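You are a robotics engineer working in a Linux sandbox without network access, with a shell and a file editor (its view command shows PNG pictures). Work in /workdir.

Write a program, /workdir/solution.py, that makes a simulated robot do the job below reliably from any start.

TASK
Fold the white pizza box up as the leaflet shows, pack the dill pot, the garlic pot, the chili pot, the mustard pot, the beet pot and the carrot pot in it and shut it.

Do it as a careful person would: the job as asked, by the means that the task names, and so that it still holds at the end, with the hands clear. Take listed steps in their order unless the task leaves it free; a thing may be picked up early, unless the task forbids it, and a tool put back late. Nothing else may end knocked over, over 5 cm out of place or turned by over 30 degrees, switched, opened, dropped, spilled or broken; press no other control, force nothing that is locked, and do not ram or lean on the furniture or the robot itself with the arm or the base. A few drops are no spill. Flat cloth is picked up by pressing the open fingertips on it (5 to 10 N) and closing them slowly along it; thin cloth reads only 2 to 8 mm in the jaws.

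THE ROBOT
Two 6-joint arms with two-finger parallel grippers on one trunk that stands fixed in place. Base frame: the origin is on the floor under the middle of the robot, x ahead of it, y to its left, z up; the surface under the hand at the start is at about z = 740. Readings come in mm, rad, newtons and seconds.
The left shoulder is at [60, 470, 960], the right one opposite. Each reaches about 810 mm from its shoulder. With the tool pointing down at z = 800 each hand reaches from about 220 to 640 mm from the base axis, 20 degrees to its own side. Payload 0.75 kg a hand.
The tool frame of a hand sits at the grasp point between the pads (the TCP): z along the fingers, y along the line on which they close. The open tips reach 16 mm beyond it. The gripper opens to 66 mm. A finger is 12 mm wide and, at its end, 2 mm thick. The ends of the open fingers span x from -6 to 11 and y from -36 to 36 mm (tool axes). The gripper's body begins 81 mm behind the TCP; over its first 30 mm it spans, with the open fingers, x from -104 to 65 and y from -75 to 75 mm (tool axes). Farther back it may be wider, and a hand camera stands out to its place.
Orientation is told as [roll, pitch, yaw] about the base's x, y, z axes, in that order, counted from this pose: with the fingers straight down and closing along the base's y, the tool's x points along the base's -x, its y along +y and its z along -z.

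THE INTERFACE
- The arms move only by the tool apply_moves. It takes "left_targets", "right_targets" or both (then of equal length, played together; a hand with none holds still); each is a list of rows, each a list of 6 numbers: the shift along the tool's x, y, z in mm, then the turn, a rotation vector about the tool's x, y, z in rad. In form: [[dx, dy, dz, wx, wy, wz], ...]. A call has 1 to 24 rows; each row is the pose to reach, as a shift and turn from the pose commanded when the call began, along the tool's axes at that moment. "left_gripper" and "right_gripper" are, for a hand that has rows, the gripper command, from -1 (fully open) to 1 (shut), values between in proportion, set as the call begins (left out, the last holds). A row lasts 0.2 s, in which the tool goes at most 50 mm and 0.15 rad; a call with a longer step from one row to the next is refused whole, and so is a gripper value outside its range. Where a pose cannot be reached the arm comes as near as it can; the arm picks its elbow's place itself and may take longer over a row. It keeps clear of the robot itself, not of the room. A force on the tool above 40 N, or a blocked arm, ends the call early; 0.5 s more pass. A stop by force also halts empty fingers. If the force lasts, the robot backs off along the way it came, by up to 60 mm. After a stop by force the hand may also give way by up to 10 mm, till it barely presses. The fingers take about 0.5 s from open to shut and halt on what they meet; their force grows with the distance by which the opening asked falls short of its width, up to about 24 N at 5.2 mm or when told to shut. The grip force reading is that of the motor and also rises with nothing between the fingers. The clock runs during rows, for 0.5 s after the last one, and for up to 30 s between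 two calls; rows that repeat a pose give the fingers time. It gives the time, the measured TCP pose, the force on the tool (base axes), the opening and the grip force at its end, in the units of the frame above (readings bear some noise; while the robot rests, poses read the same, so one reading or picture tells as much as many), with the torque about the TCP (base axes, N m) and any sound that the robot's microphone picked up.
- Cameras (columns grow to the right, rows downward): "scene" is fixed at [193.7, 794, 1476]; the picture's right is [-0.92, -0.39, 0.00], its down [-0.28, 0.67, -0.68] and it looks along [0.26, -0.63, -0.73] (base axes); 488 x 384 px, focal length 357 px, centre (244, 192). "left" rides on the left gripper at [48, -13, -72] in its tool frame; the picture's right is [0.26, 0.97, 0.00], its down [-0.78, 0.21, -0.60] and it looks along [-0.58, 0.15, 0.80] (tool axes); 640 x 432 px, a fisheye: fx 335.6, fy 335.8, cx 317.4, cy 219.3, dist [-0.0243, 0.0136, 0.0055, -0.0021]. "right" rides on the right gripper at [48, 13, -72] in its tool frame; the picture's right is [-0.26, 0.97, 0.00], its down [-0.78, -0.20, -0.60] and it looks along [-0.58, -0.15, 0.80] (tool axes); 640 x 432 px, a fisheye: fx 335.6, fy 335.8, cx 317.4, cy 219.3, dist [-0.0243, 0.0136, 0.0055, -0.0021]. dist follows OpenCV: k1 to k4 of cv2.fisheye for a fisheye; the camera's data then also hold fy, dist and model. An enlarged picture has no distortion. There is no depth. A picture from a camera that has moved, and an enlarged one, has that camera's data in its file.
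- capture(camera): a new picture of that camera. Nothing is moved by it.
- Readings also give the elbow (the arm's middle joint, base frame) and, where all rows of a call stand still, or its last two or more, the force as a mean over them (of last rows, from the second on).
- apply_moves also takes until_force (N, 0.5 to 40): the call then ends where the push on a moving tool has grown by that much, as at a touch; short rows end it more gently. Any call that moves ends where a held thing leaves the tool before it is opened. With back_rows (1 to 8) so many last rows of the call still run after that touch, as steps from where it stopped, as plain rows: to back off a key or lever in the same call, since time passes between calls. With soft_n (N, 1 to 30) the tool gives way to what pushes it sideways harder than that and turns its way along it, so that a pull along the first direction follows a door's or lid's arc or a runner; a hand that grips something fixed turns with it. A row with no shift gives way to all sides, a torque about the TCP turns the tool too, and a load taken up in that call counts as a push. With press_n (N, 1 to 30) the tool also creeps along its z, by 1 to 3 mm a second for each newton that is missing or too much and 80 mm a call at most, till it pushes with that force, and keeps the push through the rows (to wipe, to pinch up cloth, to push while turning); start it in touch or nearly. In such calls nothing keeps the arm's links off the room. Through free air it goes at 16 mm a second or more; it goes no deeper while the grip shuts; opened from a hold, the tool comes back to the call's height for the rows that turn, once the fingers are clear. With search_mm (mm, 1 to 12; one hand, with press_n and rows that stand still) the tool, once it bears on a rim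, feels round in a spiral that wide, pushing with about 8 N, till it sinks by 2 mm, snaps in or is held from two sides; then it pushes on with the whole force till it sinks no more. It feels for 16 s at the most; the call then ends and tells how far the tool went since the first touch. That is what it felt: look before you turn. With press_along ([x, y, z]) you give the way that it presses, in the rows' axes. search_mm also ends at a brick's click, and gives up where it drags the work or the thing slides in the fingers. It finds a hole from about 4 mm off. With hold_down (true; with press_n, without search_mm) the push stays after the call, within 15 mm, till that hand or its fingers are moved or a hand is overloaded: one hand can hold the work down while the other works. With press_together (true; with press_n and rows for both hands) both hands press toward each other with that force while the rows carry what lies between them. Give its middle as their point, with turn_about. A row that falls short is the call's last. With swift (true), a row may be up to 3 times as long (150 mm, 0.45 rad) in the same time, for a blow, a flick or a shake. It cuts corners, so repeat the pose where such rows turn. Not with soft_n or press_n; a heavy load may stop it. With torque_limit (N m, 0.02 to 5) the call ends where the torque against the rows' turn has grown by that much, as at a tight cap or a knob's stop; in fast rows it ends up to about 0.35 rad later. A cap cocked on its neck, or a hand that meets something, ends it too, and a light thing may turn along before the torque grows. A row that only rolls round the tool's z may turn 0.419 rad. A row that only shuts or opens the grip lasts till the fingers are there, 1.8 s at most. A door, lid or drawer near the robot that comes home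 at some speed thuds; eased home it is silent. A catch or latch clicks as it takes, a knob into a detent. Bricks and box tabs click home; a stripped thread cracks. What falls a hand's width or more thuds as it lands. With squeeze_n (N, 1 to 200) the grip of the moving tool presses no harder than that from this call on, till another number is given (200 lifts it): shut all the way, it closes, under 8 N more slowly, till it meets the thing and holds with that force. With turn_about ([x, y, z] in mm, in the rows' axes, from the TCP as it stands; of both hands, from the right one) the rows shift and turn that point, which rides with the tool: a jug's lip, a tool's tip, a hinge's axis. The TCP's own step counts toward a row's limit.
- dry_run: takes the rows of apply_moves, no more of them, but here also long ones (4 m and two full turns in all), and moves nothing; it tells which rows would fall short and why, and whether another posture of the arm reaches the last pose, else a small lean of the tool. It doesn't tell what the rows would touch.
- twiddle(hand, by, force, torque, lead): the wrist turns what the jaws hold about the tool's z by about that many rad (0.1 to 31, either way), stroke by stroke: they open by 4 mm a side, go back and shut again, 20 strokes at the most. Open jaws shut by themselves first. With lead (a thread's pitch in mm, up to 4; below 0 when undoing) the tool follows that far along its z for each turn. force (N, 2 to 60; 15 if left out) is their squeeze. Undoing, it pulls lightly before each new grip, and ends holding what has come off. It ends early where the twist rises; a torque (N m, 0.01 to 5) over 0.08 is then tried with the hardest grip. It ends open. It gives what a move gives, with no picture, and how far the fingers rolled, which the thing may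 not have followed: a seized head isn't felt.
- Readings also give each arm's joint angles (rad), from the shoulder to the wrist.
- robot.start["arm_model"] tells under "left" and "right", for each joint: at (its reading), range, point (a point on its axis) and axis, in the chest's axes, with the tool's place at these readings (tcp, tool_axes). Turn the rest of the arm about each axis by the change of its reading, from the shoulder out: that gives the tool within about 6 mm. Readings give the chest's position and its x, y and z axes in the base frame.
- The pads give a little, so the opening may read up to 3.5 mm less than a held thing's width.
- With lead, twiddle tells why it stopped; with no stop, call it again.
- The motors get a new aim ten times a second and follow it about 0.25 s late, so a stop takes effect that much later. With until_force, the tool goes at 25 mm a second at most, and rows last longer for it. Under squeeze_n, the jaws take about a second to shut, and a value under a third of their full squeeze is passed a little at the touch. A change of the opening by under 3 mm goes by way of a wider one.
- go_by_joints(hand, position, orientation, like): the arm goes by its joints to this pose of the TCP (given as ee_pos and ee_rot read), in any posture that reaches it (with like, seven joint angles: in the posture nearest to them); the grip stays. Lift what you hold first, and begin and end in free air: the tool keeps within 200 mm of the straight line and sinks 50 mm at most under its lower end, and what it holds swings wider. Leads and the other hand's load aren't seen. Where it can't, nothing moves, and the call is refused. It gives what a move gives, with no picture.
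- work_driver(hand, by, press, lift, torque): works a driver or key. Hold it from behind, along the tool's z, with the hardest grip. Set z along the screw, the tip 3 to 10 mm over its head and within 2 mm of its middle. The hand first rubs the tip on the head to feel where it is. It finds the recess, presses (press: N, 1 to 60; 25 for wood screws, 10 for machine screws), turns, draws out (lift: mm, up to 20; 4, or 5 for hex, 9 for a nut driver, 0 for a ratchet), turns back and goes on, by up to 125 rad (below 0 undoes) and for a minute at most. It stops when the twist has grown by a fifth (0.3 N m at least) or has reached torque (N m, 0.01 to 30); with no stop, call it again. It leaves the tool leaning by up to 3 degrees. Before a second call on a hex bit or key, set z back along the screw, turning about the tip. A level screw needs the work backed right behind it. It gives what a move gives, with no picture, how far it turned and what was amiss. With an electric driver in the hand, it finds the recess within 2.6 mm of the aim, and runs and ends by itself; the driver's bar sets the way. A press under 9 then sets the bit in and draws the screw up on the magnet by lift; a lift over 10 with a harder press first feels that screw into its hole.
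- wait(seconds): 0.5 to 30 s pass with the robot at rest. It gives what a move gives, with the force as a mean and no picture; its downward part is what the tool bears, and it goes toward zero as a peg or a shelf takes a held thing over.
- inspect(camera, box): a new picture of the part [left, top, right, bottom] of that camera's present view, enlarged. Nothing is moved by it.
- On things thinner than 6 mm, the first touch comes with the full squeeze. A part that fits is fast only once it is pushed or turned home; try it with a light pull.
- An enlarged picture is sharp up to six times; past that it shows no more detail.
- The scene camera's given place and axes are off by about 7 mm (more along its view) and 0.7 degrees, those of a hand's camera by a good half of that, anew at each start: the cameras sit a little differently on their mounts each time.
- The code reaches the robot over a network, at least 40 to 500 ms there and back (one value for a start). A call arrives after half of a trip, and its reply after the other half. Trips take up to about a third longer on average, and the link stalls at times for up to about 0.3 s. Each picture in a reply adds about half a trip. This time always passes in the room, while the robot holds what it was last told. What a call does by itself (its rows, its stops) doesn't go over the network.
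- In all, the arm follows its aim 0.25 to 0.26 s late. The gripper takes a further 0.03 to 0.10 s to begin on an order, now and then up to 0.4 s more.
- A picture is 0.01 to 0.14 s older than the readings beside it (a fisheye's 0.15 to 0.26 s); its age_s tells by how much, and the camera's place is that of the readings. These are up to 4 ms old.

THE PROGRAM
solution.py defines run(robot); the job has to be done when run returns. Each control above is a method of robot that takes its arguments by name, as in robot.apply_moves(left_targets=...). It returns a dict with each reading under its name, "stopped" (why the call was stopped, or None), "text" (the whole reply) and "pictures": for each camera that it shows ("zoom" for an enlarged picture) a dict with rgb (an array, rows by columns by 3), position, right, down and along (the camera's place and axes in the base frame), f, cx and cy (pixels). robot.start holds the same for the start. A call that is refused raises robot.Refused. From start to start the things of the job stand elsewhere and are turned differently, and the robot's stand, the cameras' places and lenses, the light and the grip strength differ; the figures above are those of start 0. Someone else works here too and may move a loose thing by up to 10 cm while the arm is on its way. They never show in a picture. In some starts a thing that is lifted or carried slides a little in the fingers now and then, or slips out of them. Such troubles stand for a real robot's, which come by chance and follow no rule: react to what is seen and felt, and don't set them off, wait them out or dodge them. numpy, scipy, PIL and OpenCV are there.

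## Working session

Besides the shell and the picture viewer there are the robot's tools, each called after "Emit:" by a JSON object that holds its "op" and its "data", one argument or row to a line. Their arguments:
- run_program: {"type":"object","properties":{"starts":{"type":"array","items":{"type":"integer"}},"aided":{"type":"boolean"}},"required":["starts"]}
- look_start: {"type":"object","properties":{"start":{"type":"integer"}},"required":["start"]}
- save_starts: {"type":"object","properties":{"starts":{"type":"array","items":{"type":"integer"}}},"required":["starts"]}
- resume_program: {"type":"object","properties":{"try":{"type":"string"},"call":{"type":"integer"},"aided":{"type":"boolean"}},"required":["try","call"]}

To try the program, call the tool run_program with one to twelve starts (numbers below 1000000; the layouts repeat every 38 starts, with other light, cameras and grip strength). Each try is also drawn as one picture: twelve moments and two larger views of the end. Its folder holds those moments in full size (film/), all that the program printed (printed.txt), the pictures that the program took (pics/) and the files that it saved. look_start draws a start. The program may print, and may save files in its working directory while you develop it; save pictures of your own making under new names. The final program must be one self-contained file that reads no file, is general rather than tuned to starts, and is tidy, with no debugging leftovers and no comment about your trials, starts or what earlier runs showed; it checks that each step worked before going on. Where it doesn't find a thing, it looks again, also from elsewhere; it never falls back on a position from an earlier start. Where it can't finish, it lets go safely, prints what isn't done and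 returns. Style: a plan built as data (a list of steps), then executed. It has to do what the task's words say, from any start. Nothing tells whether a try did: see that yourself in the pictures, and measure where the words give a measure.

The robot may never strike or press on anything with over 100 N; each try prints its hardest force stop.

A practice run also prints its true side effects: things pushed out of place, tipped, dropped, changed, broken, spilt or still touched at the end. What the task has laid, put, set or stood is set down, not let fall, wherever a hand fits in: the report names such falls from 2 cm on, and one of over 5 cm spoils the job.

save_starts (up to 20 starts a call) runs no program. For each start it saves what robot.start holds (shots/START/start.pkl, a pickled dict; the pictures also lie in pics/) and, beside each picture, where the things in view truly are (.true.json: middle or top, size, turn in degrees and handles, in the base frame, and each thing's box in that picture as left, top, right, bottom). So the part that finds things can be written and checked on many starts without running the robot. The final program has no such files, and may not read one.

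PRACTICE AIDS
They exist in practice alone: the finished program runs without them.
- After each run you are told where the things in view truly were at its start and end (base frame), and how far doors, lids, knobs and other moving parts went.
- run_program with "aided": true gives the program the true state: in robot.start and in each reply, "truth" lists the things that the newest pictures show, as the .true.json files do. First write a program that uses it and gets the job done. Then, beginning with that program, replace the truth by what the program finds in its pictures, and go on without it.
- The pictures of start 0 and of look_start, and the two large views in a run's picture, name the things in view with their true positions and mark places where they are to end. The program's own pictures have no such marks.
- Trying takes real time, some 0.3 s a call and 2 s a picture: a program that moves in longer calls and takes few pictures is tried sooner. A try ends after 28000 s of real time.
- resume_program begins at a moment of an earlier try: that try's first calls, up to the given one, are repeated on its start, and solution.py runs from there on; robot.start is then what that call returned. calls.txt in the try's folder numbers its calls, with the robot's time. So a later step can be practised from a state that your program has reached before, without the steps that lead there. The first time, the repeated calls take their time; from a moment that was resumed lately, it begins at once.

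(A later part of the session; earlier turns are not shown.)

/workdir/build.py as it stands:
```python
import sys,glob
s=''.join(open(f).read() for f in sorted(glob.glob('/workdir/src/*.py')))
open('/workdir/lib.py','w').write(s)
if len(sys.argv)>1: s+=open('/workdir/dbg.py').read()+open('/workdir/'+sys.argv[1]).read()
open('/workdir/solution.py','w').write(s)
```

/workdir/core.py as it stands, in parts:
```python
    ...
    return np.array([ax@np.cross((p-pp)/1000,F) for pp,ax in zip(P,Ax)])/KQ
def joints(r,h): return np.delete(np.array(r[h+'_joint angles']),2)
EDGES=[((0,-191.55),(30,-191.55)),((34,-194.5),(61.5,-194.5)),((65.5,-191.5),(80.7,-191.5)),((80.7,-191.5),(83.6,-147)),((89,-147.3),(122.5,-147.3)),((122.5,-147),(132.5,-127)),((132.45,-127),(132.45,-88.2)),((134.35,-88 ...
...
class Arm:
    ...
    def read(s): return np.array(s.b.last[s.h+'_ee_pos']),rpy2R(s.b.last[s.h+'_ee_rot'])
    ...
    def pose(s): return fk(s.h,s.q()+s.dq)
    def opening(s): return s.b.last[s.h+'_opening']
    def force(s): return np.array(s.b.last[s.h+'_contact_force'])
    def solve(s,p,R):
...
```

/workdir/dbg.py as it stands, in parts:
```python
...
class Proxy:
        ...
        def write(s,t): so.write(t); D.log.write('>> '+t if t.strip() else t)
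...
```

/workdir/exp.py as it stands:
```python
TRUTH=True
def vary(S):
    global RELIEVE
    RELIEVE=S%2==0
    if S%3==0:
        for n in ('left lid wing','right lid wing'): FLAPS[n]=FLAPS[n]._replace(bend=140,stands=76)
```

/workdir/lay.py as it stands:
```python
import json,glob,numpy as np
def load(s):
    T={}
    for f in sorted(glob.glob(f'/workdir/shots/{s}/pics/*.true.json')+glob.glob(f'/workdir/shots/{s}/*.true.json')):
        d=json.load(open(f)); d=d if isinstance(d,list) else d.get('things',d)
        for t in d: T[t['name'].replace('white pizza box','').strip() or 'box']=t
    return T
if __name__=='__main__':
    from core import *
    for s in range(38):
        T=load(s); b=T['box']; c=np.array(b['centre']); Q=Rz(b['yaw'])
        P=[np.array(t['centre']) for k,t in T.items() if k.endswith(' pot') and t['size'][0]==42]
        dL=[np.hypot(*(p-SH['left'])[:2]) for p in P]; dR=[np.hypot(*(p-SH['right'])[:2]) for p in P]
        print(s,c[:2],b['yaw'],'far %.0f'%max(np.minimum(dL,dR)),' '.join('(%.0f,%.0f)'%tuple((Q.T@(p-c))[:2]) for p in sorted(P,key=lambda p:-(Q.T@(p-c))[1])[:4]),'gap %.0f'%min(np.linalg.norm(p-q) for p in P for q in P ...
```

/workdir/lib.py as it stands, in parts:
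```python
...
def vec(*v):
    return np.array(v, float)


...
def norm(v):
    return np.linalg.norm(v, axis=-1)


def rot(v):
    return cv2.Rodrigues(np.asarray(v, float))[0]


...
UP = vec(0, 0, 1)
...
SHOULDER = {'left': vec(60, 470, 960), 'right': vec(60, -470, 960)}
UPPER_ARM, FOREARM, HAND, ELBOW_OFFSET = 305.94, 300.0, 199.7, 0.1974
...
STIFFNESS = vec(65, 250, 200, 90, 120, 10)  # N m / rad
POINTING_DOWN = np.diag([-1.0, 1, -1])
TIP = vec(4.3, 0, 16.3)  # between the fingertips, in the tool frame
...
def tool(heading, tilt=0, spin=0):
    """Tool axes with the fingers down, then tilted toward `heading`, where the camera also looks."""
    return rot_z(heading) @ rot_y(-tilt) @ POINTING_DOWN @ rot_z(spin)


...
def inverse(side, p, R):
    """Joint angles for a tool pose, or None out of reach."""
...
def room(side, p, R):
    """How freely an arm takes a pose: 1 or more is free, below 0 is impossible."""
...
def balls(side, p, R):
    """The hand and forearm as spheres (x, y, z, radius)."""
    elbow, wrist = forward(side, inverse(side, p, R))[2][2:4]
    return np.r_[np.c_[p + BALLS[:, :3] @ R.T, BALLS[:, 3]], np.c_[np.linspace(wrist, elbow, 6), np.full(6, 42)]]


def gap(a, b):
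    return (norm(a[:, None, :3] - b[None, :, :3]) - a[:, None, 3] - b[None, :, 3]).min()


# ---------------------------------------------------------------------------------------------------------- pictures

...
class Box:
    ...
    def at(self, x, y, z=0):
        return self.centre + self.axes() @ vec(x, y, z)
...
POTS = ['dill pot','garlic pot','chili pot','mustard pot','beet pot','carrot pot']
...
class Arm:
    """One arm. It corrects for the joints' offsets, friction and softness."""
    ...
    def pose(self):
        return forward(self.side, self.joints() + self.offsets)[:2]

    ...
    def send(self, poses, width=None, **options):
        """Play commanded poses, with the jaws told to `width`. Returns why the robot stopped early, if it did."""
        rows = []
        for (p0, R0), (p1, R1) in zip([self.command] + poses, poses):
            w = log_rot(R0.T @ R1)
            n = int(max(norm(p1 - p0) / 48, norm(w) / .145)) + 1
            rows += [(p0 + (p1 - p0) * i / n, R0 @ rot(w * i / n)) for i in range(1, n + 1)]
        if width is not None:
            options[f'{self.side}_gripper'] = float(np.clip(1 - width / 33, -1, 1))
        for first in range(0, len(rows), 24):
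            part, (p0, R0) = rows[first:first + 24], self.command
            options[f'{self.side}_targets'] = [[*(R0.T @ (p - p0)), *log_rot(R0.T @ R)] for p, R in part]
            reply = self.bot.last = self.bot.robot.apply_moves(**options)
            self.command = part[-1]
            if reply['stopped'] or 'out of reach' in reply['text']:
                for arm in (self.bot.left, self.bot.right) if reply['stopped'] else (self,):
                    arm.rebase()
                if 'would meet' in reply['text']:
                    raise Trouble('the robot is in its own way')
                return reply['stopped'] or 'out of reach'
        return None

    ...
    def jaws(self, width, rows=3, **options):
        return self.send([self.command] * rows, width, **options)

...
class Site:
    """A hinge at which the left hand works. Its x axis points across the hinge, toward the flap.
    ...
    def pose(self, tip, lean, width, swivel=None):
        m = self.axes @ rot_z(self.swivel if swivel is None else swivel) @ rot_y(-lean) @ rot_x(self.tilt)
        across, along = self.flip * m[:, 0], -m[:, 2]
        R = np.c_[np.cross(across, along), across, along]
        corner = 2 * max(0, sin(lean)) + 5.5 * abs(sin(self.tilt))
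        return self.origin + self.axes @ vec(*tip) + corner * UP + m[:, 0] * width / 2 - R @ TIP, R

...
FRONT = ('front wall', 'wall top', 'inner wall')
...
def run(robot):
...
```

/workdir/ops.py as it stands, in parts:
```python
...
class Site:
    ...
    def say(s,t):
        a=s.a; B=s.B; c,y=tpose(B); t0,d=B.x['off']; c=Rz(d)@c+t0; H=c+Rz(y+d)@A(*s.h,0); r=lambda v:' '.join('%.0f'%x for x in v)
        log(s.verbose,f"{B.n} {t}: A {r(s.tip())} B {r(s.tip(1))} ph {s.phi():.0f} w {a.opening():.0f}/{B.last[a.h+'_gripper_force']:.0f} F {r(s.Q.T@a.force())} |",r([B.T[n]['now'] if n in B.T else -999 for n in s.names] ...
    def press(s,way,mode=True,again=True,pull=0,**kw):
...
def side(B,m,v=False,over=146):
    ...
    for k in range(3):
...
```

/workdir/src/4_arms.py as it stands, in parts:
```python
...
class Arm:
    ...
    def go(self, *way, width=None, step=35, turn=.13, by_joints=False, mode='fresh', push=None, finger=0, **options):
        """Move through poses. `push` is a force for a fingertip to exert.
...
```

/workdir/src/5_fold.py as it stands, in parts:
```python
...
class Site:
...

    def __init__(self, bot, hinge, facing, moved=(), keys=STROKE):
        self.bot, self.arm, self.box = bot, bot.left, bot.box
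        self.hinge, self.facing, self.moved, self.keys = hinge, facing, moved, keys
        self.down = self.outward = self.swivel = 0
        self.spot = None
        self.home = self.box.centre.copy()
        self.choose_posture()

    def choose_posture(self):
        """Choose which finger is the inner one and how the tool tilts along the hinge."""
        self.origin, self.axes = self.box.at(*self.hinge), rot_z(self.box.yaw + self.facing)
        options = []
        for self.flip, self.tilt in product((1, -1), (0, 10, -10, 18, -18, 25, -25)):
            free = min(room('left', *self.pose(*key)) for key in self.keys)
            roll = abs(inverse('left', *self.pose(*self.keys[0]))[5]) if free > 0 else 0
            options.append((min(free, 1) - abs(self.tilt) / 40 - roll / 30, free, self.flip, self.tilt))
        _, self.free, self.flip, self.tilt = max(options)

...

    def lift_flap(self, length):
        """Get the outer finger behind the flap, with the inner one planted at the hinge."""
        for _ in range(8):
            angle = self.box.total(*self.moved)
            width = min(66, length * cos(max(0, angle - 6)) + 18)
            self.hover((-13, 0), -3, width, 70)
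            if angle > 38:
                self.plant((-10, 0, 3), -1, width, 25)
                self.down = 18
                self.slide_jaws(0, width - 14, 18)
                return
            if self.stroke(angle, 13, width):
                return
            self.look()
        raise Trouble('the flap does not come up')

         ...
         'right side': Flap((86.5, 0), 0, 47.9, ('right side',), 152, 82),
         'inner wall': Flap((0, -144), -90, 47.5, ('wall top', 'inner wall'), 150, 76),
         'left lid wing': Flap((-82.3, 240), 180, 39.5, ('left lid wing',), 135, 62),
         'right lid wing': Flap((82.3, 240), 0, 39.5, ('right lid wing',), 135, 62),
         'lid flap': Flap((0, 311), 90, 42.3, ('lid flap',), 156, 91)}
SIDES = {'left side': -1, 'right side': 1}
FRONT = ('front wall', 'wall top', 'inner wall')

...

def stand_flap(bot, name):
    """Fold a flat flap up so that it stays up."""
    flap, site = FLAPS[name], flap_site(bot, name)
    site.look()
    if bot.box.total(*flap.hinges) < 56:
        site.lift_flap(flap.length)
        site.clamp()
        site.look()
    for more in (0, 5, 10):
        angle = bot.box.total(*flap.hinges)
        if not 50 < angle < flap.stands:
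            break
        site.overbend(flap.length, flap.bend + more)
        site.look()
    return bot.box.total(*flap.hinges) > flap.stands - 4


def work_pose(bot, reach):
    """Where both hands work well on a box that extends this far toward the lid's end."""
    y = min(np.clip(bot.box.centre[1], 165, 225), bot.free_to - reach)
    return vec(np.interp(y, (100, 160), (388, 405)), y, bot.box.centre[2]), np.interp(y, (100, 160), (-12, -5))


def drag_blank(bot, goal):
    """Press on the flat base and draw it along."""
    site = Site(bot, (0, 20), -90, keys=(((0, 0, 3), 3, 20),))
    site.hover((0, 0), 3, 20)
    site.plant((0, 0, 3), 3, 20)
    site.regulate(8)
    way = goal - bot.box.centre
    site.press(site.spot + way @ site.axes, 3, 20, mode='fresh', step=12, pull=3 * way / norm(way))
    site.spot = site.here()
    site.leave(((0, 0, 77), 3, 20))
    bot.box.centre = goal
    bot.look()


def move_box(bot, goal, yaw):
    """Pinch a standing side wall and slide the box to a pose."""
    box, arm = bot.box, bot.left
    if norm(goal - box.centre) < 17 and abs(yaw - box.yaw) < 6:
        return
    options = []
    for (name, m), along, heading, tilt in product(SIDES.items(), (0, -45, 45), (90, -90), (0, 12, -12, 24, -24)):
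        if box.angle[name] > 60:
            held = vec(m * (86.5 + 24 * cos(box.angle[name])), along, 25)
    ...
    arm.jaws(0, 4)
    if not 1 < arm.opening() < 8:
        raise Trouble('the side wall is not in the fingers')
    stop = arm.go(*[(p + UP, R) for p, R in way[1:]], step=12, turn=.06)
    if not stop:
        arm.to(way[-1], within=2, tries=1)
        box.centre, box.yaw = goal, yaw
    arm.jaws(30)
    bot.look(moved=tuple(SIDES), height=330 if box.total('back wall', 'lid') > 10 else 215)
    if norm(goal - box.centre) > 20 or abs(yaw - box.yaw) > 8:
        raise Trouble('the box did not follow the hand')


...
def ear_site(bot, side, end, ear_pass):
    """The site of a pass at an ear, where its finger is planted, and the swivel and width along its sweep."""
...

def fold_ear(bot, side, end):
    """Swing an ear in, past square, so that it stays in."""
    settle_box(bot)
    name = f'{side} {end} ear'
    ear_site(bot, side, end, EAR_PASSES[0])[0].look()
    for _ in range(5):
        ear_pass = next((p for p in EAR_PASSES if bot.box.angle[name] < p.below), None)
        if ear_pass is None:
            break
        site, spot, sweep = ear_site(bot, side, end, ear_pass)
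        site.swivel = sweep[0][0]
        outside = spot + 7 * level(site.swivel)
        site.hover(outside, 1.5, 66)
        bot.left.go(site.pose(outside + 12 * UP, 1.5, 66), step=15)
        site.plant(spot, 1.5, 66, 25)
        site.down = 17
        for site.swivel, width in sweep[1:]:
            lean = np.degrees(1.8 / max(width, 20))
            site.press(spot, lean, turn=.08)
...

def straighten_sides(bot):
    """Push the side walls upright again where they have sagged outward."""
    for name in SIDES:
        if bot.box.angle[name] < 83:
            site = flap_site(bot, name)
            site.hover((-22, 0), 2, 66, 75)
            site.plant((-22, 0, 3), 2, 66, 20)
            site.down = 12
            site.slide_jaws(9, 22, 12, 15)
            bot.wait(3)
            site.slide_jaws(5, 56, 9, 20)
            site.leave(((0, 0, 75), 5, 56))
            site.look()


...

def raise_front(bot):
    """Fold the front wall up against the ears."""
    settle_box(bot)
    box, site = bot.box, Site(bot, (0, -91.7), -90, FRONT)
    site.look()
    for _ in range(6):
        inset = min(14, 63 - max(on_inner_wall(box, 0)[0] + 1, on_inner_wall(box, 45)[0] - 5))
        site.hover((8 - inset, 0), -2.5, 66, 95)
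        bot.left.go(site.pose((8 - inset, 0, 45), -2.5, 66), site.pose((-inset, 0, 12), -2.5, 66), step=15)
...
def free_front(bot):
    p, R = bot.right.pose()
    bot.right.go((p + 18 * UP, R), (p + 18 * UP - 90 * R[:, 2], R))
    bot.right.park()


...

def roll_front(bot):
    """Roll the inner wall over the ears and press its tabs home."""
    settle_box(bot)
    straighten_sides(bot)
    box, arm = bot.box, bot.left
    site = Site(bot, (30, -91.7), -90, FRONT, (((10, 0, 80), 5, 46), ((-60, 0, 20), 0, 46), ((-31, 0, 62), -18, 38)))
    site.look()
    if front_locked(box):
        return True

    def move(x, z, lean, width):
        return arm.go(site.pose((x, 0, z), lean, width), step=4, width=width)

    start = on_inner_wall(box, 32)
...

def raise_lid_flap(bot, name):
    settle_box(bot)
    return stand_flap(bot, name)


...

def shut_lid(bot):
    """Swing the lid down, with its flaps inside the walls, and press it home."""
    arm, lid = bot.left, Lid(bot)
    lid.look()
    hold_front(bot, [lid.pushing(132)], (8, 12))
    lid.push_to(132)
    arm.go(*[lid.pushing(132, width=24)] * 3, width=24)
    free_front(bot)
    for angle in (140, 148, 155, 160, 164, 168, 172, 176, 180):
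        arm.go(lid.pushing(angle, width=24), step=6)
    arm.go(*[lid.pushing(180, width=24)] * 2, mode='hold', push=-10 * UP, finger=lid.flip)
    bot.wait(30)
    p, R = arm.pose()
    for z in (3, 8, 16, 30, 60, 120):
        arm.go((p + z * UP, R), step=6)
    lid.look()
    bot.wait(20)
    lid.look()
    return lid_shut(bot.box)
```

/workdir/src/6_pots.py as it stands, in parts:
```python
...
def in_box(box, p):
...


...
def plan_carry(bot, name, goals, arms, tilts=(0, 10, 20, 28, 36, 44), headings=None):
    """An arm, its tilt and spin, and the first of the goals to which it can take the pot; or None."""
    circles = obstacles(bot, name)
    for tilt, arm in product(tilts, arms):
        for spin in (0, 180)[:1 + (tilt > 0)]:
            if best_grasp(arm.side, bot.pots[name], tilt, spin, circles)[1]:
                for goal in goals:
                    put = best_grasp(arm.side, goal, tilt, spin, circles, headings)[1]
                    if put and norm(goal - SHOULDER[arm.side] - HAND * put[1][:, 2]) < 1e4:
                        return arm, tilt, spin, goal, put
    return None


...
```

```bash
cd /workdir && python - <<'E'
s=open('src/5_fold.py').read()
s=s.replace("return vec(np.interp(y, (100, 160), (388, 405)), y, bot.box.centre[2]), np.interp(y, (100, 160), (-12, -5))","return vec(np.interp(y, (105, 165), (374, 403)), y, bot.box.centre[2]), np.interp(y, (105, 165), (-12, -6))")
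s=s.replace("378","372"); open('src/5_fold.py','w').write(s)
s=open('src/6_pots.py').read().replace("378","372").replace(" and norm(goal - SHOULDER[arm.side] - HAND * put[1][:, 2]) < 1e4",""); open('src/6_pots.py','w').write(s)
E
cat > mock.py <<'E'
"""kinematic dry run of the whole plan: finds python errors, reach problems and pot plans"""
import sys,pickle,time,traceback; import numpy as np
import lib as L
from lib import *
from lay import load
class Refused(Exception): pass
def frames():
    f=sys._getframe(); o={}
    while f: o.setdefault(f.f_code.co_name,f); f=f.f_back
    return o
class Robot:
    Refused=Refused
    def __init__(s,S):
        st=pickle.load(open(f'shots/{S}/start.pkl','rb')); s.n=0; s.rows=0; s.w={'left':66,'right':66}; s.log=[]
        s.P={h:(np.array(st[h+'_ee_pos']),Rotation.from_euler('xyz',st[h+'_ee_rot']).as_matrix()@POINTING_DOWN) for h in s.w}
        s.start=s.reply(); s.start['pictures']={}; s.mingap=999
    def reply(s):
        r=dict(stopped=None,text=''); F=frames()
        for h,(p,R) in s.P.items():
            q=inverse(h,p,R)
            if q is None: q=s.q[h]
            s.q=getattr(s,'q',{}); s.q[h]=q
            r.update({h+'_ee_pos':p,h+'_ee_rot':Rotation.from_matrix(R@POINTING_DOWN).as_euler('xyz'),h+'_joint angles':np.insert(q,2,0),h+'_opening':max(s.w[h],41 if 'carry' in F else 3),h+'_gripper_force':14,h+'_contact_force':[0,0,0 if 'roll_front' in F else 15]})
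        return r
    def apply_moves(s,**k):
        s.n+=1
        for h in s.w:
            if h+'_targets' in k:
                p,R=s.P[h]; T=np.array(k[h+'_targets']); s.rows+=len(T); assert len(T)<=24 and norm(np.diff(np.r_[[[0,0,0]],T[:,:3]],axis=0)).max()<50
                for t in T[::2]:
                    s.P[h]=(p+R@t[:3],R@rot(t[3:]))
                    if all(inverse(a,*s.P[a]) is not None for a in s.w):
                        g=gap(*[balls(a,*s.P[a]) for a in s.w])
                        if g<s.mingap: s.mingap=g; s.where=[n for n in frames() if n in dir(L)][:2]
                s.P[h]=(p+R@T[-1,:3],R@rot(T[-1,3:]))
                if h+'_gripper' in k: s.w[h]=(1-k[h+'_gripper'])*33
        return s.reply()
    def wait(s,seconds): s.rows+=5*seconds; return s.reply()
def one(S):
    T=load(S); robot=Robot(S); pots={n:vec(*T[n]['centre'][:2],740) for n in POTS}; carries=[]
    L.find_blank=lambda pics:Box(vec(*T['box']['centre'][:2],740),T['box']['yaw'])
    def pic(arm): arm.jaws(None,1); arm.lag_up*=0; arm.lag_down*=0; robot.pics=getattr(robot,'pics',0)+1
    Arm.picture=pic; Arm.calibrate=lambda s,v,b,m:len(v)>=4 or print('  few views',s.side,len(v)); Arm.learn=lambda s:None
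    L.free_run=lambda p,b:{31:478,13:535,1:540,25:545,35:550,34:535,14:545,11:545}.get(S,700); L.is_bare=lambda v,s:np.ones(len(s),bool)
    L.find_pots=lambda p,b:dict(pots); L.STIFFNESS=STIFFNESS*1e3
    def track(box,pics,moved):
        F=frames(); a=box.angle; last=robot.__dict__.setdefault('seen',{}); step=F['attempt'].f_locals['step'].text; k=last[step]=last.get(step,0)+('move_box' not in F and 'drag_blank' not in F)
        if 'move_box' in F or 'drag_blank' in F or k<2: return True
        if 'stand_flap' in F: n=moved[-1]; a[n]=a[n]+28 if 'lift_flap' in F else 66 if a[n]<60 else 93 if n=='lid flap' else 85
        elif 'fold_ear' in F: n=moved[0]; a[n]=45 if a[n]<30 else 70 if a[n]<60 else 82; a[moved[1]]=78
        elif 'raise_front' in F: a['front wall']+=25; a['inner wall']=68
        elif 'straighten_sides' in F: a[moved[0]]=86
        elif 'roll_front' in F and len(moved)>3: a.update({'front wall':90,'wall top':90,'inner wall':90})
        elif 'raise_lid' in F and k>2: a['back wall']=9 if k==3 else 40; a['lid']=10
        elif 'shut_lid' in F: a['back wall']=a['lid']=90
        return True
    L.track=track
    def carry(bot,name,arm,tilt,spin,goal,put):
        CARRY(bot,name,arm,tilt,spin,goal,put); pots[name]=goal; carries.append(f"{arm.side[0]}{tilt}{'>' if in_box(bot.box,goal) else ''}")
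    L.carry=carry; t=time.time()
    try: L.run(robot)
    except Exception: traceback.print_exc()
    print(S,'calls',robot.n,'pics',robot.pics,'sim %.0f'%(robot.rows*.2+robot.n*.8),'gap %.0f'%robot.mingap,robot.where,' '.join(carries),'%.0fs'%(time.time()-t))
CARRY=L.carry
for S in map(int,sys.argv[1:] or range(38)): one(S)
E
python build.py exp.py && timeout 500 python mock.py 15 31 7 2>&1 | tail -40
```

```text
The box is folded, packed and shut.
15 calls 985 pics 85 sim 2003 gap 17 ['hold_front', 'roll_front'] r20 l0> l10> r0 l0> r0 l0> r0 l0> r0 l0> 11s
Trouble (fold in the right front ear): the left hand cannot reach there
The box is folded, packed and shut.
31 calls 1026 pics 92 sim 2107 gap -4 ['free_front', 'roll_front'] r0 r0 l0> r0 l0> r0 l0> r20 l0> r0 l0> r28 l0> 13s
The box is folded, packed and shut.
7 calls 1042 pics 90 sim 2136 gap 20 ['hold_front', 'roll_front'] l10 l28 r20 l0> r0 l0> r0 l0> r0 l0> r10 l0> r36 l0> 14s
```

```bash
cd /workdir && python - <<'E'
s=open('src/5_fold.py').read()
s=s.replace("bot.right.go((p + 18 * UP, R), (p + 18 * UP - 90 * R[:, 2], R))","bot.right.go((p + 10 * UP, R), (p + [0, -25, 35], R), (p + [0, -110, 90], R))")
open('src/5_fold.py','w').write(s)
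E
python build.py exp.py; export OMP_NUM_THREADS=1; (timeout 560 python mock.py $(seq 0 2 37) > v/m0.txt 2>&1 & timeout 560 python mock.py $(seq 1 2 37) > v/m1.txt 2>&1; wait); cat v/m0.txt v/m1.txt | grep -v "The box is" | sed 's/calls//; s/pics [0-9]* sim [0-9]*//' | cut -c1-150
```

```text
0  1030  gap 20 ['hold_front', 'roll_front'] r20 r0 r0 l0> r0 l0> r0 l0> r0 l0> r0 l0> r0 l0> 15s
2  1022  gap 20 ['hold_front', 'roll_front'] r28 r0 l0> r0 l0> r0 l0> r10 l0> r0 l0> r28 l0> 15s
4  1012  gap 7 ['hold_front', 'roll_front'] r0 l0> r0 l0> r0 l0> r0 l0> r20 l0> r10 l0> 15s
6  1008  gap 20 ['hold_front', 'roll_front'] r0 r20 l10> l10> r0 l0> r10 l0> r0 l0> r0 l0> 15s
8  1019  gap 7 ['hold_front', 'roll_front'] r0 r0 l10> r0 l0> r0 l0> r0 l0> r0 l0> r10 l0> 13s
10  1009  gap 7 ['hold_front', 'roll_front'] r0 l0> r0 l0> r0 l0> r0 l0> r0 l0> r0 l0> 15s
12  1008  gap 20 ['hold_front', 'roll_front'] r10 l20 l0> l10> r0 l0> r0 l0> r0 l0> r0 l0> 14s
14  1032  gap 7 ['hold_front', 'roll_front'] r10 r0 r0 l0> r0 l0> r0 l0> r0 l0> r0 l0> r0 l0> 14s
16  1006  gap 20 ['hold_front', 'roll_front'] r0 r28 l10> l10> r10 l0> r0 l0> r0 l0> r0 l0> 14s
18  1020  gap 7 ['hold_front', 'roll_front'] r0 r0 l0> r0 l0> r0 l0> r20 l0> r0 l0> r10 l0> 13s
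20  1012  gap 20 ['hold_front', 'roll_front'] l0 l0> r0 l0> r28 l0> r0 l0> r0 l0> r0 l0> 13s
22  1017  gap 7 ['hold_front', 'roll_front'] r0 r0 l0> r0 l0> r0 l0> r0 l0> r0 l0> r0 l0> 14s
24  1009  gap 6 ['hold_front', 'roll_front'] r20 r0 l0> r0 l0> r0 l0> r0 l0> r0 l0> r0 l0> 16s
26  1033  gap 7 ['hold_front', 'roll_front'] r0 r0 r0 l0> r0 l0> r0 l0> r0 l0> r36 l0> r0 l0> 15s
28  1040  gap 20 ['hold_front', 'roll_front'] l20 r20 r0 l0> r0 l0> r0 l0> r20 l0> r0 l0> r28 l0> 15s
30  1013  gap 20 ['hold_front', 'roll_front'] r0 l0> r0 l0> r10 l0> r0 l0> r0 l0> r20 l0> 14s
32  1022  gap 20 ['hold_front', 'roll_front'] r0 r0 l0> r0 l0> r0 l0> r20 l0> r0 l0> r10 l0> 14s
34  999  gap 7 ['hold_front', 'roll_front'] l10> r0 l0> r10 l0> r0 l0> r0 l0> r0 l0> 13s
36  1012  gap 20 ['hold_front', 'roll_front'] l20 l0> r0 l0> r0 l0> r10 l0> r28 l0> r0 l0> 14s
1  1010  gap 7 ['hold_front', 'roll_front'] r0 l0> r0 l0> r0 l0> r0 l0> r0 l0> r0 l0> 15s
3  1004  gap 20 ['hold_front', 'roll_front'] r10 r0 l10> l10> r0 l0> r0 l0> r0 l0> r0 l0> 15s
5  1039  gap 7 ['hold_front', 'roll_front'] r0 r0 r10 r0 l0> r0 l0> r0 l0> r0 l0> r20 l0> r0 l0> 15s
7  1042  gap 20 ['hold_front', 'roll_front'] l10 l28 r20 l0> r0 l0> r0 l0> r0 l0> r10 l0> r36 l0> 16s
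9  997  gap 20 ['hold_front', 'roll_front'] r0 l0> l10> r0 l0> r28 l0> r0 l0> r20 l0> 13s
11  1019  gap 7 ['hold_front', 'roll_front'] r0 r0 l0> r0 l0> r0 l0> r28 l0> r0 l0> r0 l0> 15s
13  1017  gap 7 ['hold_front', 'roll_front'] r10 r0 l0> r0 l0> r0 l0> r0 l0> r0 l0> r0 l0> 15s
15  985  gap 17 ['hold_front', 'roll_front'] r20 l0> l10> r0 l0> r0 l0> r0 l0> r0 l0> 14s
17  1020  gap 7 ['hold_front', 'roll_front'] r0 r0 l0> r0 l0> r0 l0> r0 l0> r28 l0> r0 l0> 14s
19  1006  gap 20 ['hold_front', 'roll_front'] r0 r10 l20 l0> l0> l10> r0 l0> r36 l0> r0 l0> 13s
21  1049  gap 20 ['hold_front', 'roll_front'] r10 r20 r20 l36 l0> r0 l0> r0 l0> r0 l0> r20 l0> r10 l0> 18s
23  1019  gap 7 ['hold_front', 'roll_front'] r0 r0 l0> r0 l0> r0 l0> r0 l0> r36 l0> r28 l0> 16s
  few views right 3
25  1022  gap 7 ['hold_front', 'roll_front'] r0 r0 l0> r0 l0> r0 l0> r0 l0> r0 l0> r36 l0> 13s
27  1029  gap 7 ['hold_front', 'roll_front'] r0 r0 r0 l0> r0 l0> r0 l0> r0 l0> r0 l0> r20 l0> 14s
29  1003  gap 20 ['hold_front', 'roll_front'] l10> r20 l0> r0 l0> r0 l0> r0 l0> r20 l0> 14s
Trouble (fold in the right front ear): the left hand cannot reach there
31  1026  gap -1 ['hold_front', 'roll_front'] r0 r0 l0> r0 l0> r0 l0> r20 l0> r0 l0> r28 l0> 14s
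33  1024  gap 20 ['hold_front', 'roll_front'] r0 l28 l10> r0 l0> r10 l0> r0 l0> r0 l0> r10 l0> 13s
35  1031  gap 7 ['hold_front', 'roll_front'] r0 r0 r0 l0> r0 l0> r0 l0> r0 l0> r10 l0> r10 l0> 14s
37  989  gap 20 ['hold_front', 'roll_front'] r0 r0 l0> l10> l10> r0 l0> r0 l0> r0 l0> 12s
```

```bash
cd /workdir && cat > v/chk3.py <<'E'
import sys; sys.path.insert(0,'/workdir')
from lib import *
class Bt: pass
for x,y,yaw in ((403,225,-6),(403,165,-6),(374,106,-12),(415,150,0),(390,240,-12)):
  for X in (30,45,-30):
    b=Bt(); b.box=box=Box(vec(x,y,740),yaw); b.left=None
    s=Site(b,(X,-91.7),-90,FRONT,(((10,0,80),5,46),((-60,0,20),0,46),((-31,0,62),-18,38))); o=f'{x} {y} X{X} chosen {s.flip} {s.tilt} |'
    for s.flip,s.tilt in ((1,0),(1,10),(-1,0),(-1,10)):
        fr=min(room('left',*s.pose(*k)) for k in s.keys)
        if fr<0: o+=f' {s.flip},{s.tilt}: no |'; continue
        others=balls('left',*s.pose((-13,0,10),0,10)); op=[]
        for xx,turn,tilt,spin in product((-60,-45,60),range(-40,21,15),(40,50,58),range(-120,121,30)):
            R=tool(box.yaw+90+turn,tilt,spin); p=box.at(xx,-76,50)-R@TIP; free=min(room('right',p,R),room('right',p+vec(0,-50,90),R)+.3)
            if free>0:
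                body=balls('right',p,R)
                if (body[1:,2]-body[1:,3]).min()>775: op.append((min(free,1)+min(gap(others,body),45)/30-abs(turn)/200-abs(tilt-50)/100,gap(others,body),xx,turn,tilt,spin))
        m=max(op); o+=f' {s.flip},{s.tilt}: {fr:.1f} g{m[1]:.0f} {m[2:]} |'
    print(o)
E
python v/chk3.py
```

```text
403 225 X30 chosen -1 0 | 1,0: 2.4 g4 (-60, 5, 58, 120) | 1,10: 3.3 g-12 (-60, 5, 50, -60) | -1,0: 2.2 g31 (-60, -40, 58, 30) | -1,10: 3.1 g13 (-60, -40, 58, 30) |
403 225 X45 chosen -1 0 | 1,0: 2.0 g10 (-60, -40, 58, 30) | 1,10: 3.0 g-1 (-60, 5, 58, 120) | -1,0: 1.8 g44 (-60, -40, 58, 30) | -1,10: 2.8 g26 (-60, -40, 58, 30) |
403 225 X-30 chosen -1 0 | 1,0: 2.9 g7 (60, -10, 58, 60) | 1,10: 1.6 g20 (60, -10, 58, 60) | -1,0: 3.6 g-2 (60, -10, 58, -120) | -1,10: 3.2 g-1 (60, -10, 58, -120) |
403 165 X30 chosen 1 0 | 1,0: 0.9 g10 (-60, -10, 58, 120) | 1,10: 1.8 g-2 (-60, -10, 58, 0) | -1,0: 0.7 g31 (-60, -40, 58, 30) | -1,10: 1.6 g13 (-60, -40, 58, 30) |
403 165 X45 chosen -1 10 | 1,0: 0.5 g14 (-60, -10, 58, 120) | 1,10: 1.4 g2 (-60, -10, 58, 0) | -1,0: 0.3 g44 (-60, -40, 58, 30) | -1,10: 1.2 g26 (-60, -40, 58, 30) |
403 165 X-30 chosen -1 0 | 1,0: 2.2 g16 (60, 5, 58, -120) | 1,10: 1.6 g31 (60, 5, 58, -120) | -1,0: 2.0 g8 (60, 5, 58, -120) | -1,10: 2.8 g13 (60, 5, 58, 30) |
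374 106 X30 chosen 1 10 | 1,0: 0.1 g4 (-60, 5, 58, 120) | 1,10: 1.0 g2 (60, 20, 58, 0) | -1,0: no | -1,10: 0.8 g9 (-60, -25, 58, 60) |
374 106 X45 chosen -1 18 | 1,0: no | 1,10: 0.6 g-1 (-60, 5, 58, 120) | -1,0: no | -1,10: 0.4 g22 (-60, -25, 58, 60) |
374 106 X-30 chosen -1 0 | 1,0: 1.0 g24 (60, 20, 58, 0) | 1,10: no | -1,0: 1.2 g13 (60, 20, 58, -30) | -1,10: 2.0 g21 (60, 20, 58, 120) |
415 150 X30 chosen -1 18 | 1,0: no | 1,10: 0.8 g-2 (-60, -10, 58, 0) | -1,0: no | -1,10: 0.6 g13 (-60, -40, 58, 0) |
415 150 X45 chosen 1 18 | 1,0: no | 1,10: 0.5 g2 (-60, -10, 58, 0) | -1,0: no | -1,10: 0.3 g26 (-60, -40, 58, 60) |
415 150 X-30 chosen -1 0 | 1,0: 1.2 g16 (60, 5, 58, -120) | 1,10: 1.9 g31 (60, 5, 58, -120) | -1,0: 1.0 g8 (60, 5, 58, -120) | -1,10: 1.7 g12 (60, 5, 58, -120) |
390 240 X30 chosen -1 0 | 1,0: 2.7 g12 (-60, -25, 58, 30) | 1,10: 3.2 g-1 (-60, -25, 58, 30) | -1,0: 3.2 g26 (-60, -40, 50, -30) | -1,10: 3.3 g9 (-60, -25, 58, 90) |
390 240 X45 chosen -1 0 | 1,0: 2.6 g11 (-60, -25, 58, 30) | 1,10: 3.4 g-1 (-60, 5, 58, 120) | -1,0: 2.8 g40 (-60, -40, 50, -30) | -1,10: 3.5 g22 (-60, -40, 50, -30) |
390 240 X-30 chosen -1 0 | 1,0: 1.2 g16 (60, 5, 58, -120) | 1,10: no | -1,0: 4.1 g8 (60, 5, 58, -120) | -1,10: 2.7 g12 (60, 5, 58, -120) |
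```

```bash
cd /workdir && python - <<'E'
s=open('src/5_fold.py').read()
s=s.replace("def __init__(self, bot, hinge, facing, moved=(), keys=STROKE):","def __init__(self, bot, hinge, facing, moved=(), keys=STROKE, flips=(1, -1)):")
s=s.replace("self.hinge, self.facing, self.moved, self.keys = hinge, facing, moved, keys","self.hinge, self.facing, self.moved, self.keys, self.flips = hinge, facing, moved, keys, flips")
s=s.replace("product((1, -1), (0, 10, -10, 18, -18, 25, -25))","product(self.flips, (0, 10, -10, 18, -18, 25, -25))")
s=s.replace("    site = Site(bot, (30, -91.7), -90, FRONT, (((10, 0, 80), 5, 46), ((-60, 0, 20), 0, 46), ((-31, 0, 62), -18, 38)))","    keys = ((20, 0, 80), 5, 46), ((-35, 0, 20), 0, 46), ((-31, 0, 62), -18, 38)\n    site = Site(bot, (40, -91.7), -90, FRONT, keys, flips=(-1,))")
s=s.replace("""        site, spot, sweep = ear_site(bot, side, end, ear_pass)
""","""        if ear_site(bot, side, end, ear_pass)[0].free < .35:
            move_box(bot, bot.box.centre + [-20, 0, 0], bot.box.yaw)
        site, spot, sweep = ear_site(bot, side, end, ear_pass)
""")
open('src/5_fold.py','w').write(s)
E
python build.py exp.py; python mock.py 31 4 | cut -c1-150
```

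```text
The box is folded, packed and shut.
31 calls 1061 pics 93 sim 2171 gap 1 ['free_front', 'roll_front'] r0 r0 l0> r0 l0> r0 l0> r20 l0> r0 l0> r28 l0> 14s
The box is folded, packed and shut.
4 calls 1012 pics 88 sim 2062 gap 13 ['hold_front', 'roll_front'] r0 l0> r0 l0> r0 l0> r0 l0> r20 l0> r10 l0> 14s
```

Emit:
{"op": "run_program", "data": {
  "starts": [31,25,7,13,36,21,30,15,33,24,4,12],
  "aided": true
}}

```text
start 31: the program ran to its end; ended at 2146 s after 1231 calls; force stops 1, the hardest at 46 N; side effects: none; picture: runs/052_start31/film.png
truly, at the start (base frame, mm): white pizza box middle [412.0, 81.0, 741.0], turned 13.0 degrees; dill pot middle [334.0, -175.0, 752.0], turned 65.0 degrees; white pizza box inside top [411.0, 82.0, 743.0], turned 13.0 degrees; garlic pot middle [310.0, -278.0, 752.0], turned -97.0 degrees; chili pot middle [466.0, -284.0, 752.0], turned -104.0 degrees; mustard pot middle [632.0, -149.0, 752.0], turned 13.0 degrees; beet pot middle [402.0, -251.0, 752.0], turned 86.0 degrees; carrot pot middle [687.0, -223.0, 752.0], turned 40.0 degrees; wiper cage middle [390.0, -440.0, 768.0], turned -70.0 degrees; white pizza box left side middle [304.0, 55.0, 741.0], turned to 0.0 degrees (shut 90.0, open 0.0); white pizza box left front ear middle [331.0, -59.0, 741.0], turned to -0.0 degrees (shut 90.0, open 0.0); white pizza box front wall middle [438.0, -32.0, 741.0], turned to -0.0 degrees (shut 90.0, open 0.0); white pizza box left back ear middle [278.0, 167.0, 741.0], turned to 0.0 degrees (shut 90.0, open 0.0); white pizza box back wall middle [385.0, 193.0, 741.0], turned to -0.0 degrees (shut 90.0, open 0.0); white pizza box wall top middle [444.0, -59.0, 741.0], turned to -0.0 degrees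 (shut 90.0, open 0.0); white pizza box right side middle [519.0, 106.0, 741.0], turned to 0.0 degrees (shut 90.0, open 0.0)
truly, at the end (base frame, mm): white pizza box middle [381.0, 131.0, 741.0], turned -11.0 degrees; dill pot middle [370.0, -186.0, 752.0], turned 61.0 degrees; white pizza box inside top [381.0, 133.0, 743.0], turned -11.0 degrees; garlic pot middle [310.0, -278.0, 752.0], turned -97.0 degrees; chili pot middle [466.0, -284.0, 752.0], turned -104.0 degrees; mustard pot middle [632.0, -149.0, 752.0], turned 13.0 degrees; beet pot middle [402.0, -251.0, 752.0], turned 86.0 degrees; carrot pot middle [687.0, -223.0, 752.0], turned 40.0 degrees; white pizza box left back ear middle [337.0, 233.0, 769.0], turned to 82.4 degrees (shut 90.0, open 0.0); white pizza box left lid wing middle [327.0, 376.0, 742.0], turned to 0.3 degrees (shut 90.0, open 0.0); wiper cage middle [390.0, -440.0, 768.0], turned -70.0 degrees; white pizza box lid middle [425.0, 353.0, 741.0], turned to 0.0 degrees (shut 90.0, open 0.0); white pizza box back wall middle [403.0, 245.0, 741.0], turned to -0.0 degrees (shut 90.0, open 0.0); white pizza box right back ear middle [461.0, 210.0, 769.0], turned to 79.1 degrees (shut 90.0, open 0.0); white pizza box left side middle [293.0, 149.0, 765.0], turned to 83.0 degrees (shut 90.0, open 0.0); white pizza box lid flap middle [445.0, 457.0, 742.0], turned to 0.1 degrees (shut 90.0, open 0.0)
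truly, parts that move: white pizza box left side turns from 90 (shut) to 0 (open) degrees: 0 at the start, 0 to 138.9 on the way, 83 at the end; white pizza box left front ear turns from 90 (shut) to 0 (open) degrees: -0 at the start, -9.2 to 133.8 on the way, 81.9 at the end; white pizza box front wall turns from 90 (shut) to 0 (open) degrees: -0 at the start, -1.9 to 90.9 on the way, 51.8 at the end; white pizza box left back ear turns from 90 (shut) to 0 (open) degrees: 0 at the start, -9.2 to 140.4 on the way, 82.4 at the end; white pizza box back wall turns from 90 (shut) to 0 (open) degrees: -0 at the start, -0.7 to 0.8 on the way, -0 at the end; white pizza box wall top turns from 90 (shut) to 0 (open) degrees: -0 at the start, -0.4 to 17.5 on the way, 6.3 at the end; white pizza box right side turns from 90 (shut) to 0 (open) degrees: 0 at the start, 0 to 136.5 on the way, 81.6 at the end; white pizza box lid turns from 90 (shut) to 0 (open) degrees: 0 at the start, -0.6 to 0.1 on the way, 0 at the end
Trouble (fold in the right front ear): the left hand cannot reach there
Trouble (roll the inner wall over until its tabs click): the inner wall is not folded down between the fingers
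Trouble (roll the inner wall over until its tabs click): the inner wall is not folded down between the fingers
Trouble (roll the inner wall over until its tabs click): the inner wall is not folded down between the fingers
Trouble (roll the inner wall over until its tabs click): the inner wall is not folded down between the fingers
Not done: roll the inner wall over until its tabs click; fold up the right lid wing; fold up the left lid wing; fold up the lid flap; fold up the back wall and the lid; pack the six pots; shut the lid

start 25: the program ran to its end; ended at 2352 s after 1509 calls; force stops 2, the hardest at 40 N; side effects: none; picture: runs/052_start25/film.png
truly, at the start (base frame, mm): white pizza box middle [362.0, 46.0, 741.0], turned -24.0 degrees; dill pot middle [388.0, -203.0, 752.0], turned -107.0 degrees; white pizza box inside top [363.0, 48.0, 743.0], turned -24.0 degrees; garlic pot middle [332.0, -278.0, 752.0], turned -42.0 degrees; chili pot middle [585.0, -197.0, 752.0], turned -146.0 degrees; mustard pot middle [484.0, -193.0, 752.0], turned -141.0 degrees; beet pot middle [289.0, -204.0, 752.0], turned -90.0 degrees; carrot pot middle [693.0, -167.0, 752.0], turned 27.0 degrees; wiper cage middle [340.0, -390.0, 768.0], turned -70.0 degrees; white pizza box left side middle [261.0, 92.0, 741.0], turned to 0.0 degrees (shut 90.0, open 0.0); white pizza box left front ear middle [213.0, -16.0, 741.0], turned to -0.0 degrees (shut 90.0, open 0.0); white pizza box front wall middle [315.0, -60.0, 741.0], turned to -0.0 degrees (shut 90.0, open 0.0); white pizza box right front ear middle [415.0, -106.0, 741.0], turned to -0.0 degrees (shut 90.0, open 0.0); white pizza box left back ear middle [309.0, 196.0, 741.0], turned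 to 0.0 degrees (shut 90.0, open 0.0); white pizza box wall top middle [303.0, -84.0, 741.0], turned to -0.0 degrees (shut 90.0, open 0.0); white pizza box back wall middle [410.0, 152.0, 741.0], turned to -0.0 degrees (shut 90.0, open 0.0)
truly, at the end (base frame, mm): white pizza box middle [400.0, 159.0, 742.0], turned -6.0 degrees; dill pot middle [545.0, -113.0, 752.0], turned 55.0 degrees; white pizza box inside top [400.0, 160.0, 743.0], turned -6.0 degrees; garlic pot middle [332.0, -278.0, 752.0], turned -42.0 degrees; chili pot middle [585.0, -197.0, 752.0], turned -146.0 degrees; mustard pot middle [484.0, -193.0, 752.0], turned -141.0 degrees; beet pot middle [289.0, -204.0, 752.0], turned -90.0 degrees; carrot pot middle [693.0, -167.0, 752.0], turned 27.0 degrees; white pizza box left lid wing middle [337.0, 382.0, 793.0], turned to 72.8 degrees (shut 90.0, open 0.0); white pizza box lid flap middle [432.0, 448.0, 828.0], turned to 90.4 degrees (shut 90.0, open 0.0); wiper cage middle [340.0, -390.0, 768.0], turned -70.0 degrees; white pizza box left back ear middle [351.0, 257.0, 767.0], turned to 81.5 degrees (shut 90.0, open 0.0); white pizza box lid middle [424.0, 377.0, 776.0], turned to 24.3 degrees (shut 90.0, open 0.0); white pizza box right lid wing middle [511.0, 363.0, 793.0], turned to 72.9 degrees (shut 90.0, open 0.0); white pizza box back wall middle [413.0, 274.0, 742.0], turned to -1.4 degrees (shut 90.0, open 0.0); white pizza box left side middle [314.0, 168.0, 766.0], turned to 89.6 degrees (shut 90.0, open 0.0)
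truly, parts that move: white pizza box left side turns from 90 (shut) to 0 (open) degrees: 0 at the start, 0 to 145.2 on the way, 89.6 at the end; white pizza box left front ear turns from 90 (shut) to 0 (open) degrees: -0 at the start, -23.6 to 134.1 on the way, 89.6 at the end; white pizza box front wall turns from 90 (shut) to 0 (open) degrees: -0 at the start, -0.6 to 96.7 on the way, 89.4 at the end; white pizza box right front ear turns from 90 (shut) to 0 (open) degrees: -0 at the start, -14.9 to 135.5 on the way, 89.6 at the end; white pizza box left back ear turns from 90 (shut) to 0 (open) degrees: 0 at the start, -23.6 to 140.3 on the way, 81.5 at the end; white pizza box wall top turns from 90 (shut) to 0 (open) degrees: -0 at the start, -2 to 95.1 on the way, 92.3 at the end; white pizza box back wall turns from 90 (shut) to 0 (open) degrees: -0 at the start, -2.2 to 0.3 on the way, -1.4 at the end; white pizza box lid turns from 90 (shut) to 0 (open) degrees: 0 at the start, -0.3 to 72 on the way, 24.3 at the end
Trouble (roll the inner wall over until its tabs click): the inner wall is not folded down between the fingers
Not yet done: fold up the back wall and the lid
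Not yet done: fold up the back wall and the lid
Not yet done: fold up the back wall and the lid
Not done: fold up the back wall and the lid; pack the six pots; shut the lid

start 7: the program ran to its end; ended at 629 s after 412 calls; force stops 1, the hardest at 40 N; side effects: tb pot3 on the floor; picture: runs/052_start7/film.png
truly, at the start (base frame, mm): white pizza box middle [500.0, 340.0, 741.0], turned 33.0 degrees; dill pot middle [377.0, 94.0, 752.0], turned 72.0 degrees; white pizza box inside top [499.0, 341.0, 743.0], turned 33.0 degrees; garlic pot middle [524.0, -47.0, 752.0], turned -146.0 degrees; chili pot middle [401.0, -68.0, 752.0], turned 128.0 degrees; mustard pot middle [647.0, -106.0, 752.0], turned 47.0 degrees; beet pot middle [625.0, 79.0, 752.0], turned 31.0 degrees; carrot pot middle [479.0, 25.0, 752.0], turned -14.0 degrees; wiper cage middle [440.0, -190.0, 768.0], turned -70.0 degrees; cone sieve middle [430.0, -315.0, 769.0], turned -90.0 degrees; white pizza box left side middle [407.0, 279.0, 741.0], turned to 0.0 degrees (shut 90.0, open 0.0); white pizza box back wall middle [437.0, 437.0, 741.0], turned to -0.0 degrees (shut 90.0, open 0.0); white pizza box left back ear middle [345.0, 376.0, 741.0], turned to 0.0 degrees (shut 90.0, open 0.0); white pizza box right side middle [593.0, 400.0, 741.0], turned to 0.0 degrees (shut 90.0, open 0.0); white pizza box front wall middle [563.0, 242.0, 741.0], turned to -0.0 degrees (shut 90.0, open 0.0); white pizza box right back ear middle [530.0, 496.0, 741.0], turned to 0.0 degrees (shut 90.0, open 0.0)
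truly, at the end (base frame, mm): white pizza box middle [303.0, 347.0, 48.0], turned -156.0 degrees; dill pot middle [467.0, -89.0, 752.0], turned 38.0 degrees; white pizza box inside top [302.0, 348.0, 46.0], turned -156.0 degrees; garlic pot middle [522.0, -54.0, 752.0], turned -136.0 degrees; chili pot middle [219.0, -236.0, 19.0], turned 52.0 degrees; mustard pot middle [647.0, -106.0, 752.0], turned 47.0 degrees; beet pot middle [349.0, -104.0, 752.0], turned 32.0 degrees; carrot pot middle [353.0, -33.0, 752.0], turned -28.0 degrees; cone sieve middle [430.0, -315.0, 769.0], turned -90.0 degrees; orange seal ring middle [400.0, -413.0, 744.0], turned -90.0 degrees; wiper cage middle [442.0, -195.0, 768.0], turned -71.0 degrees; spouted bowl middle [599.0, -260.0, 773.0], turned -90.0 degrees; strainer stand middle [560.0, -475.0, 793.0], turned -90.0 degrees; juice cup middle [410.0, -610.0, 767.0], turned -90.0 degrees
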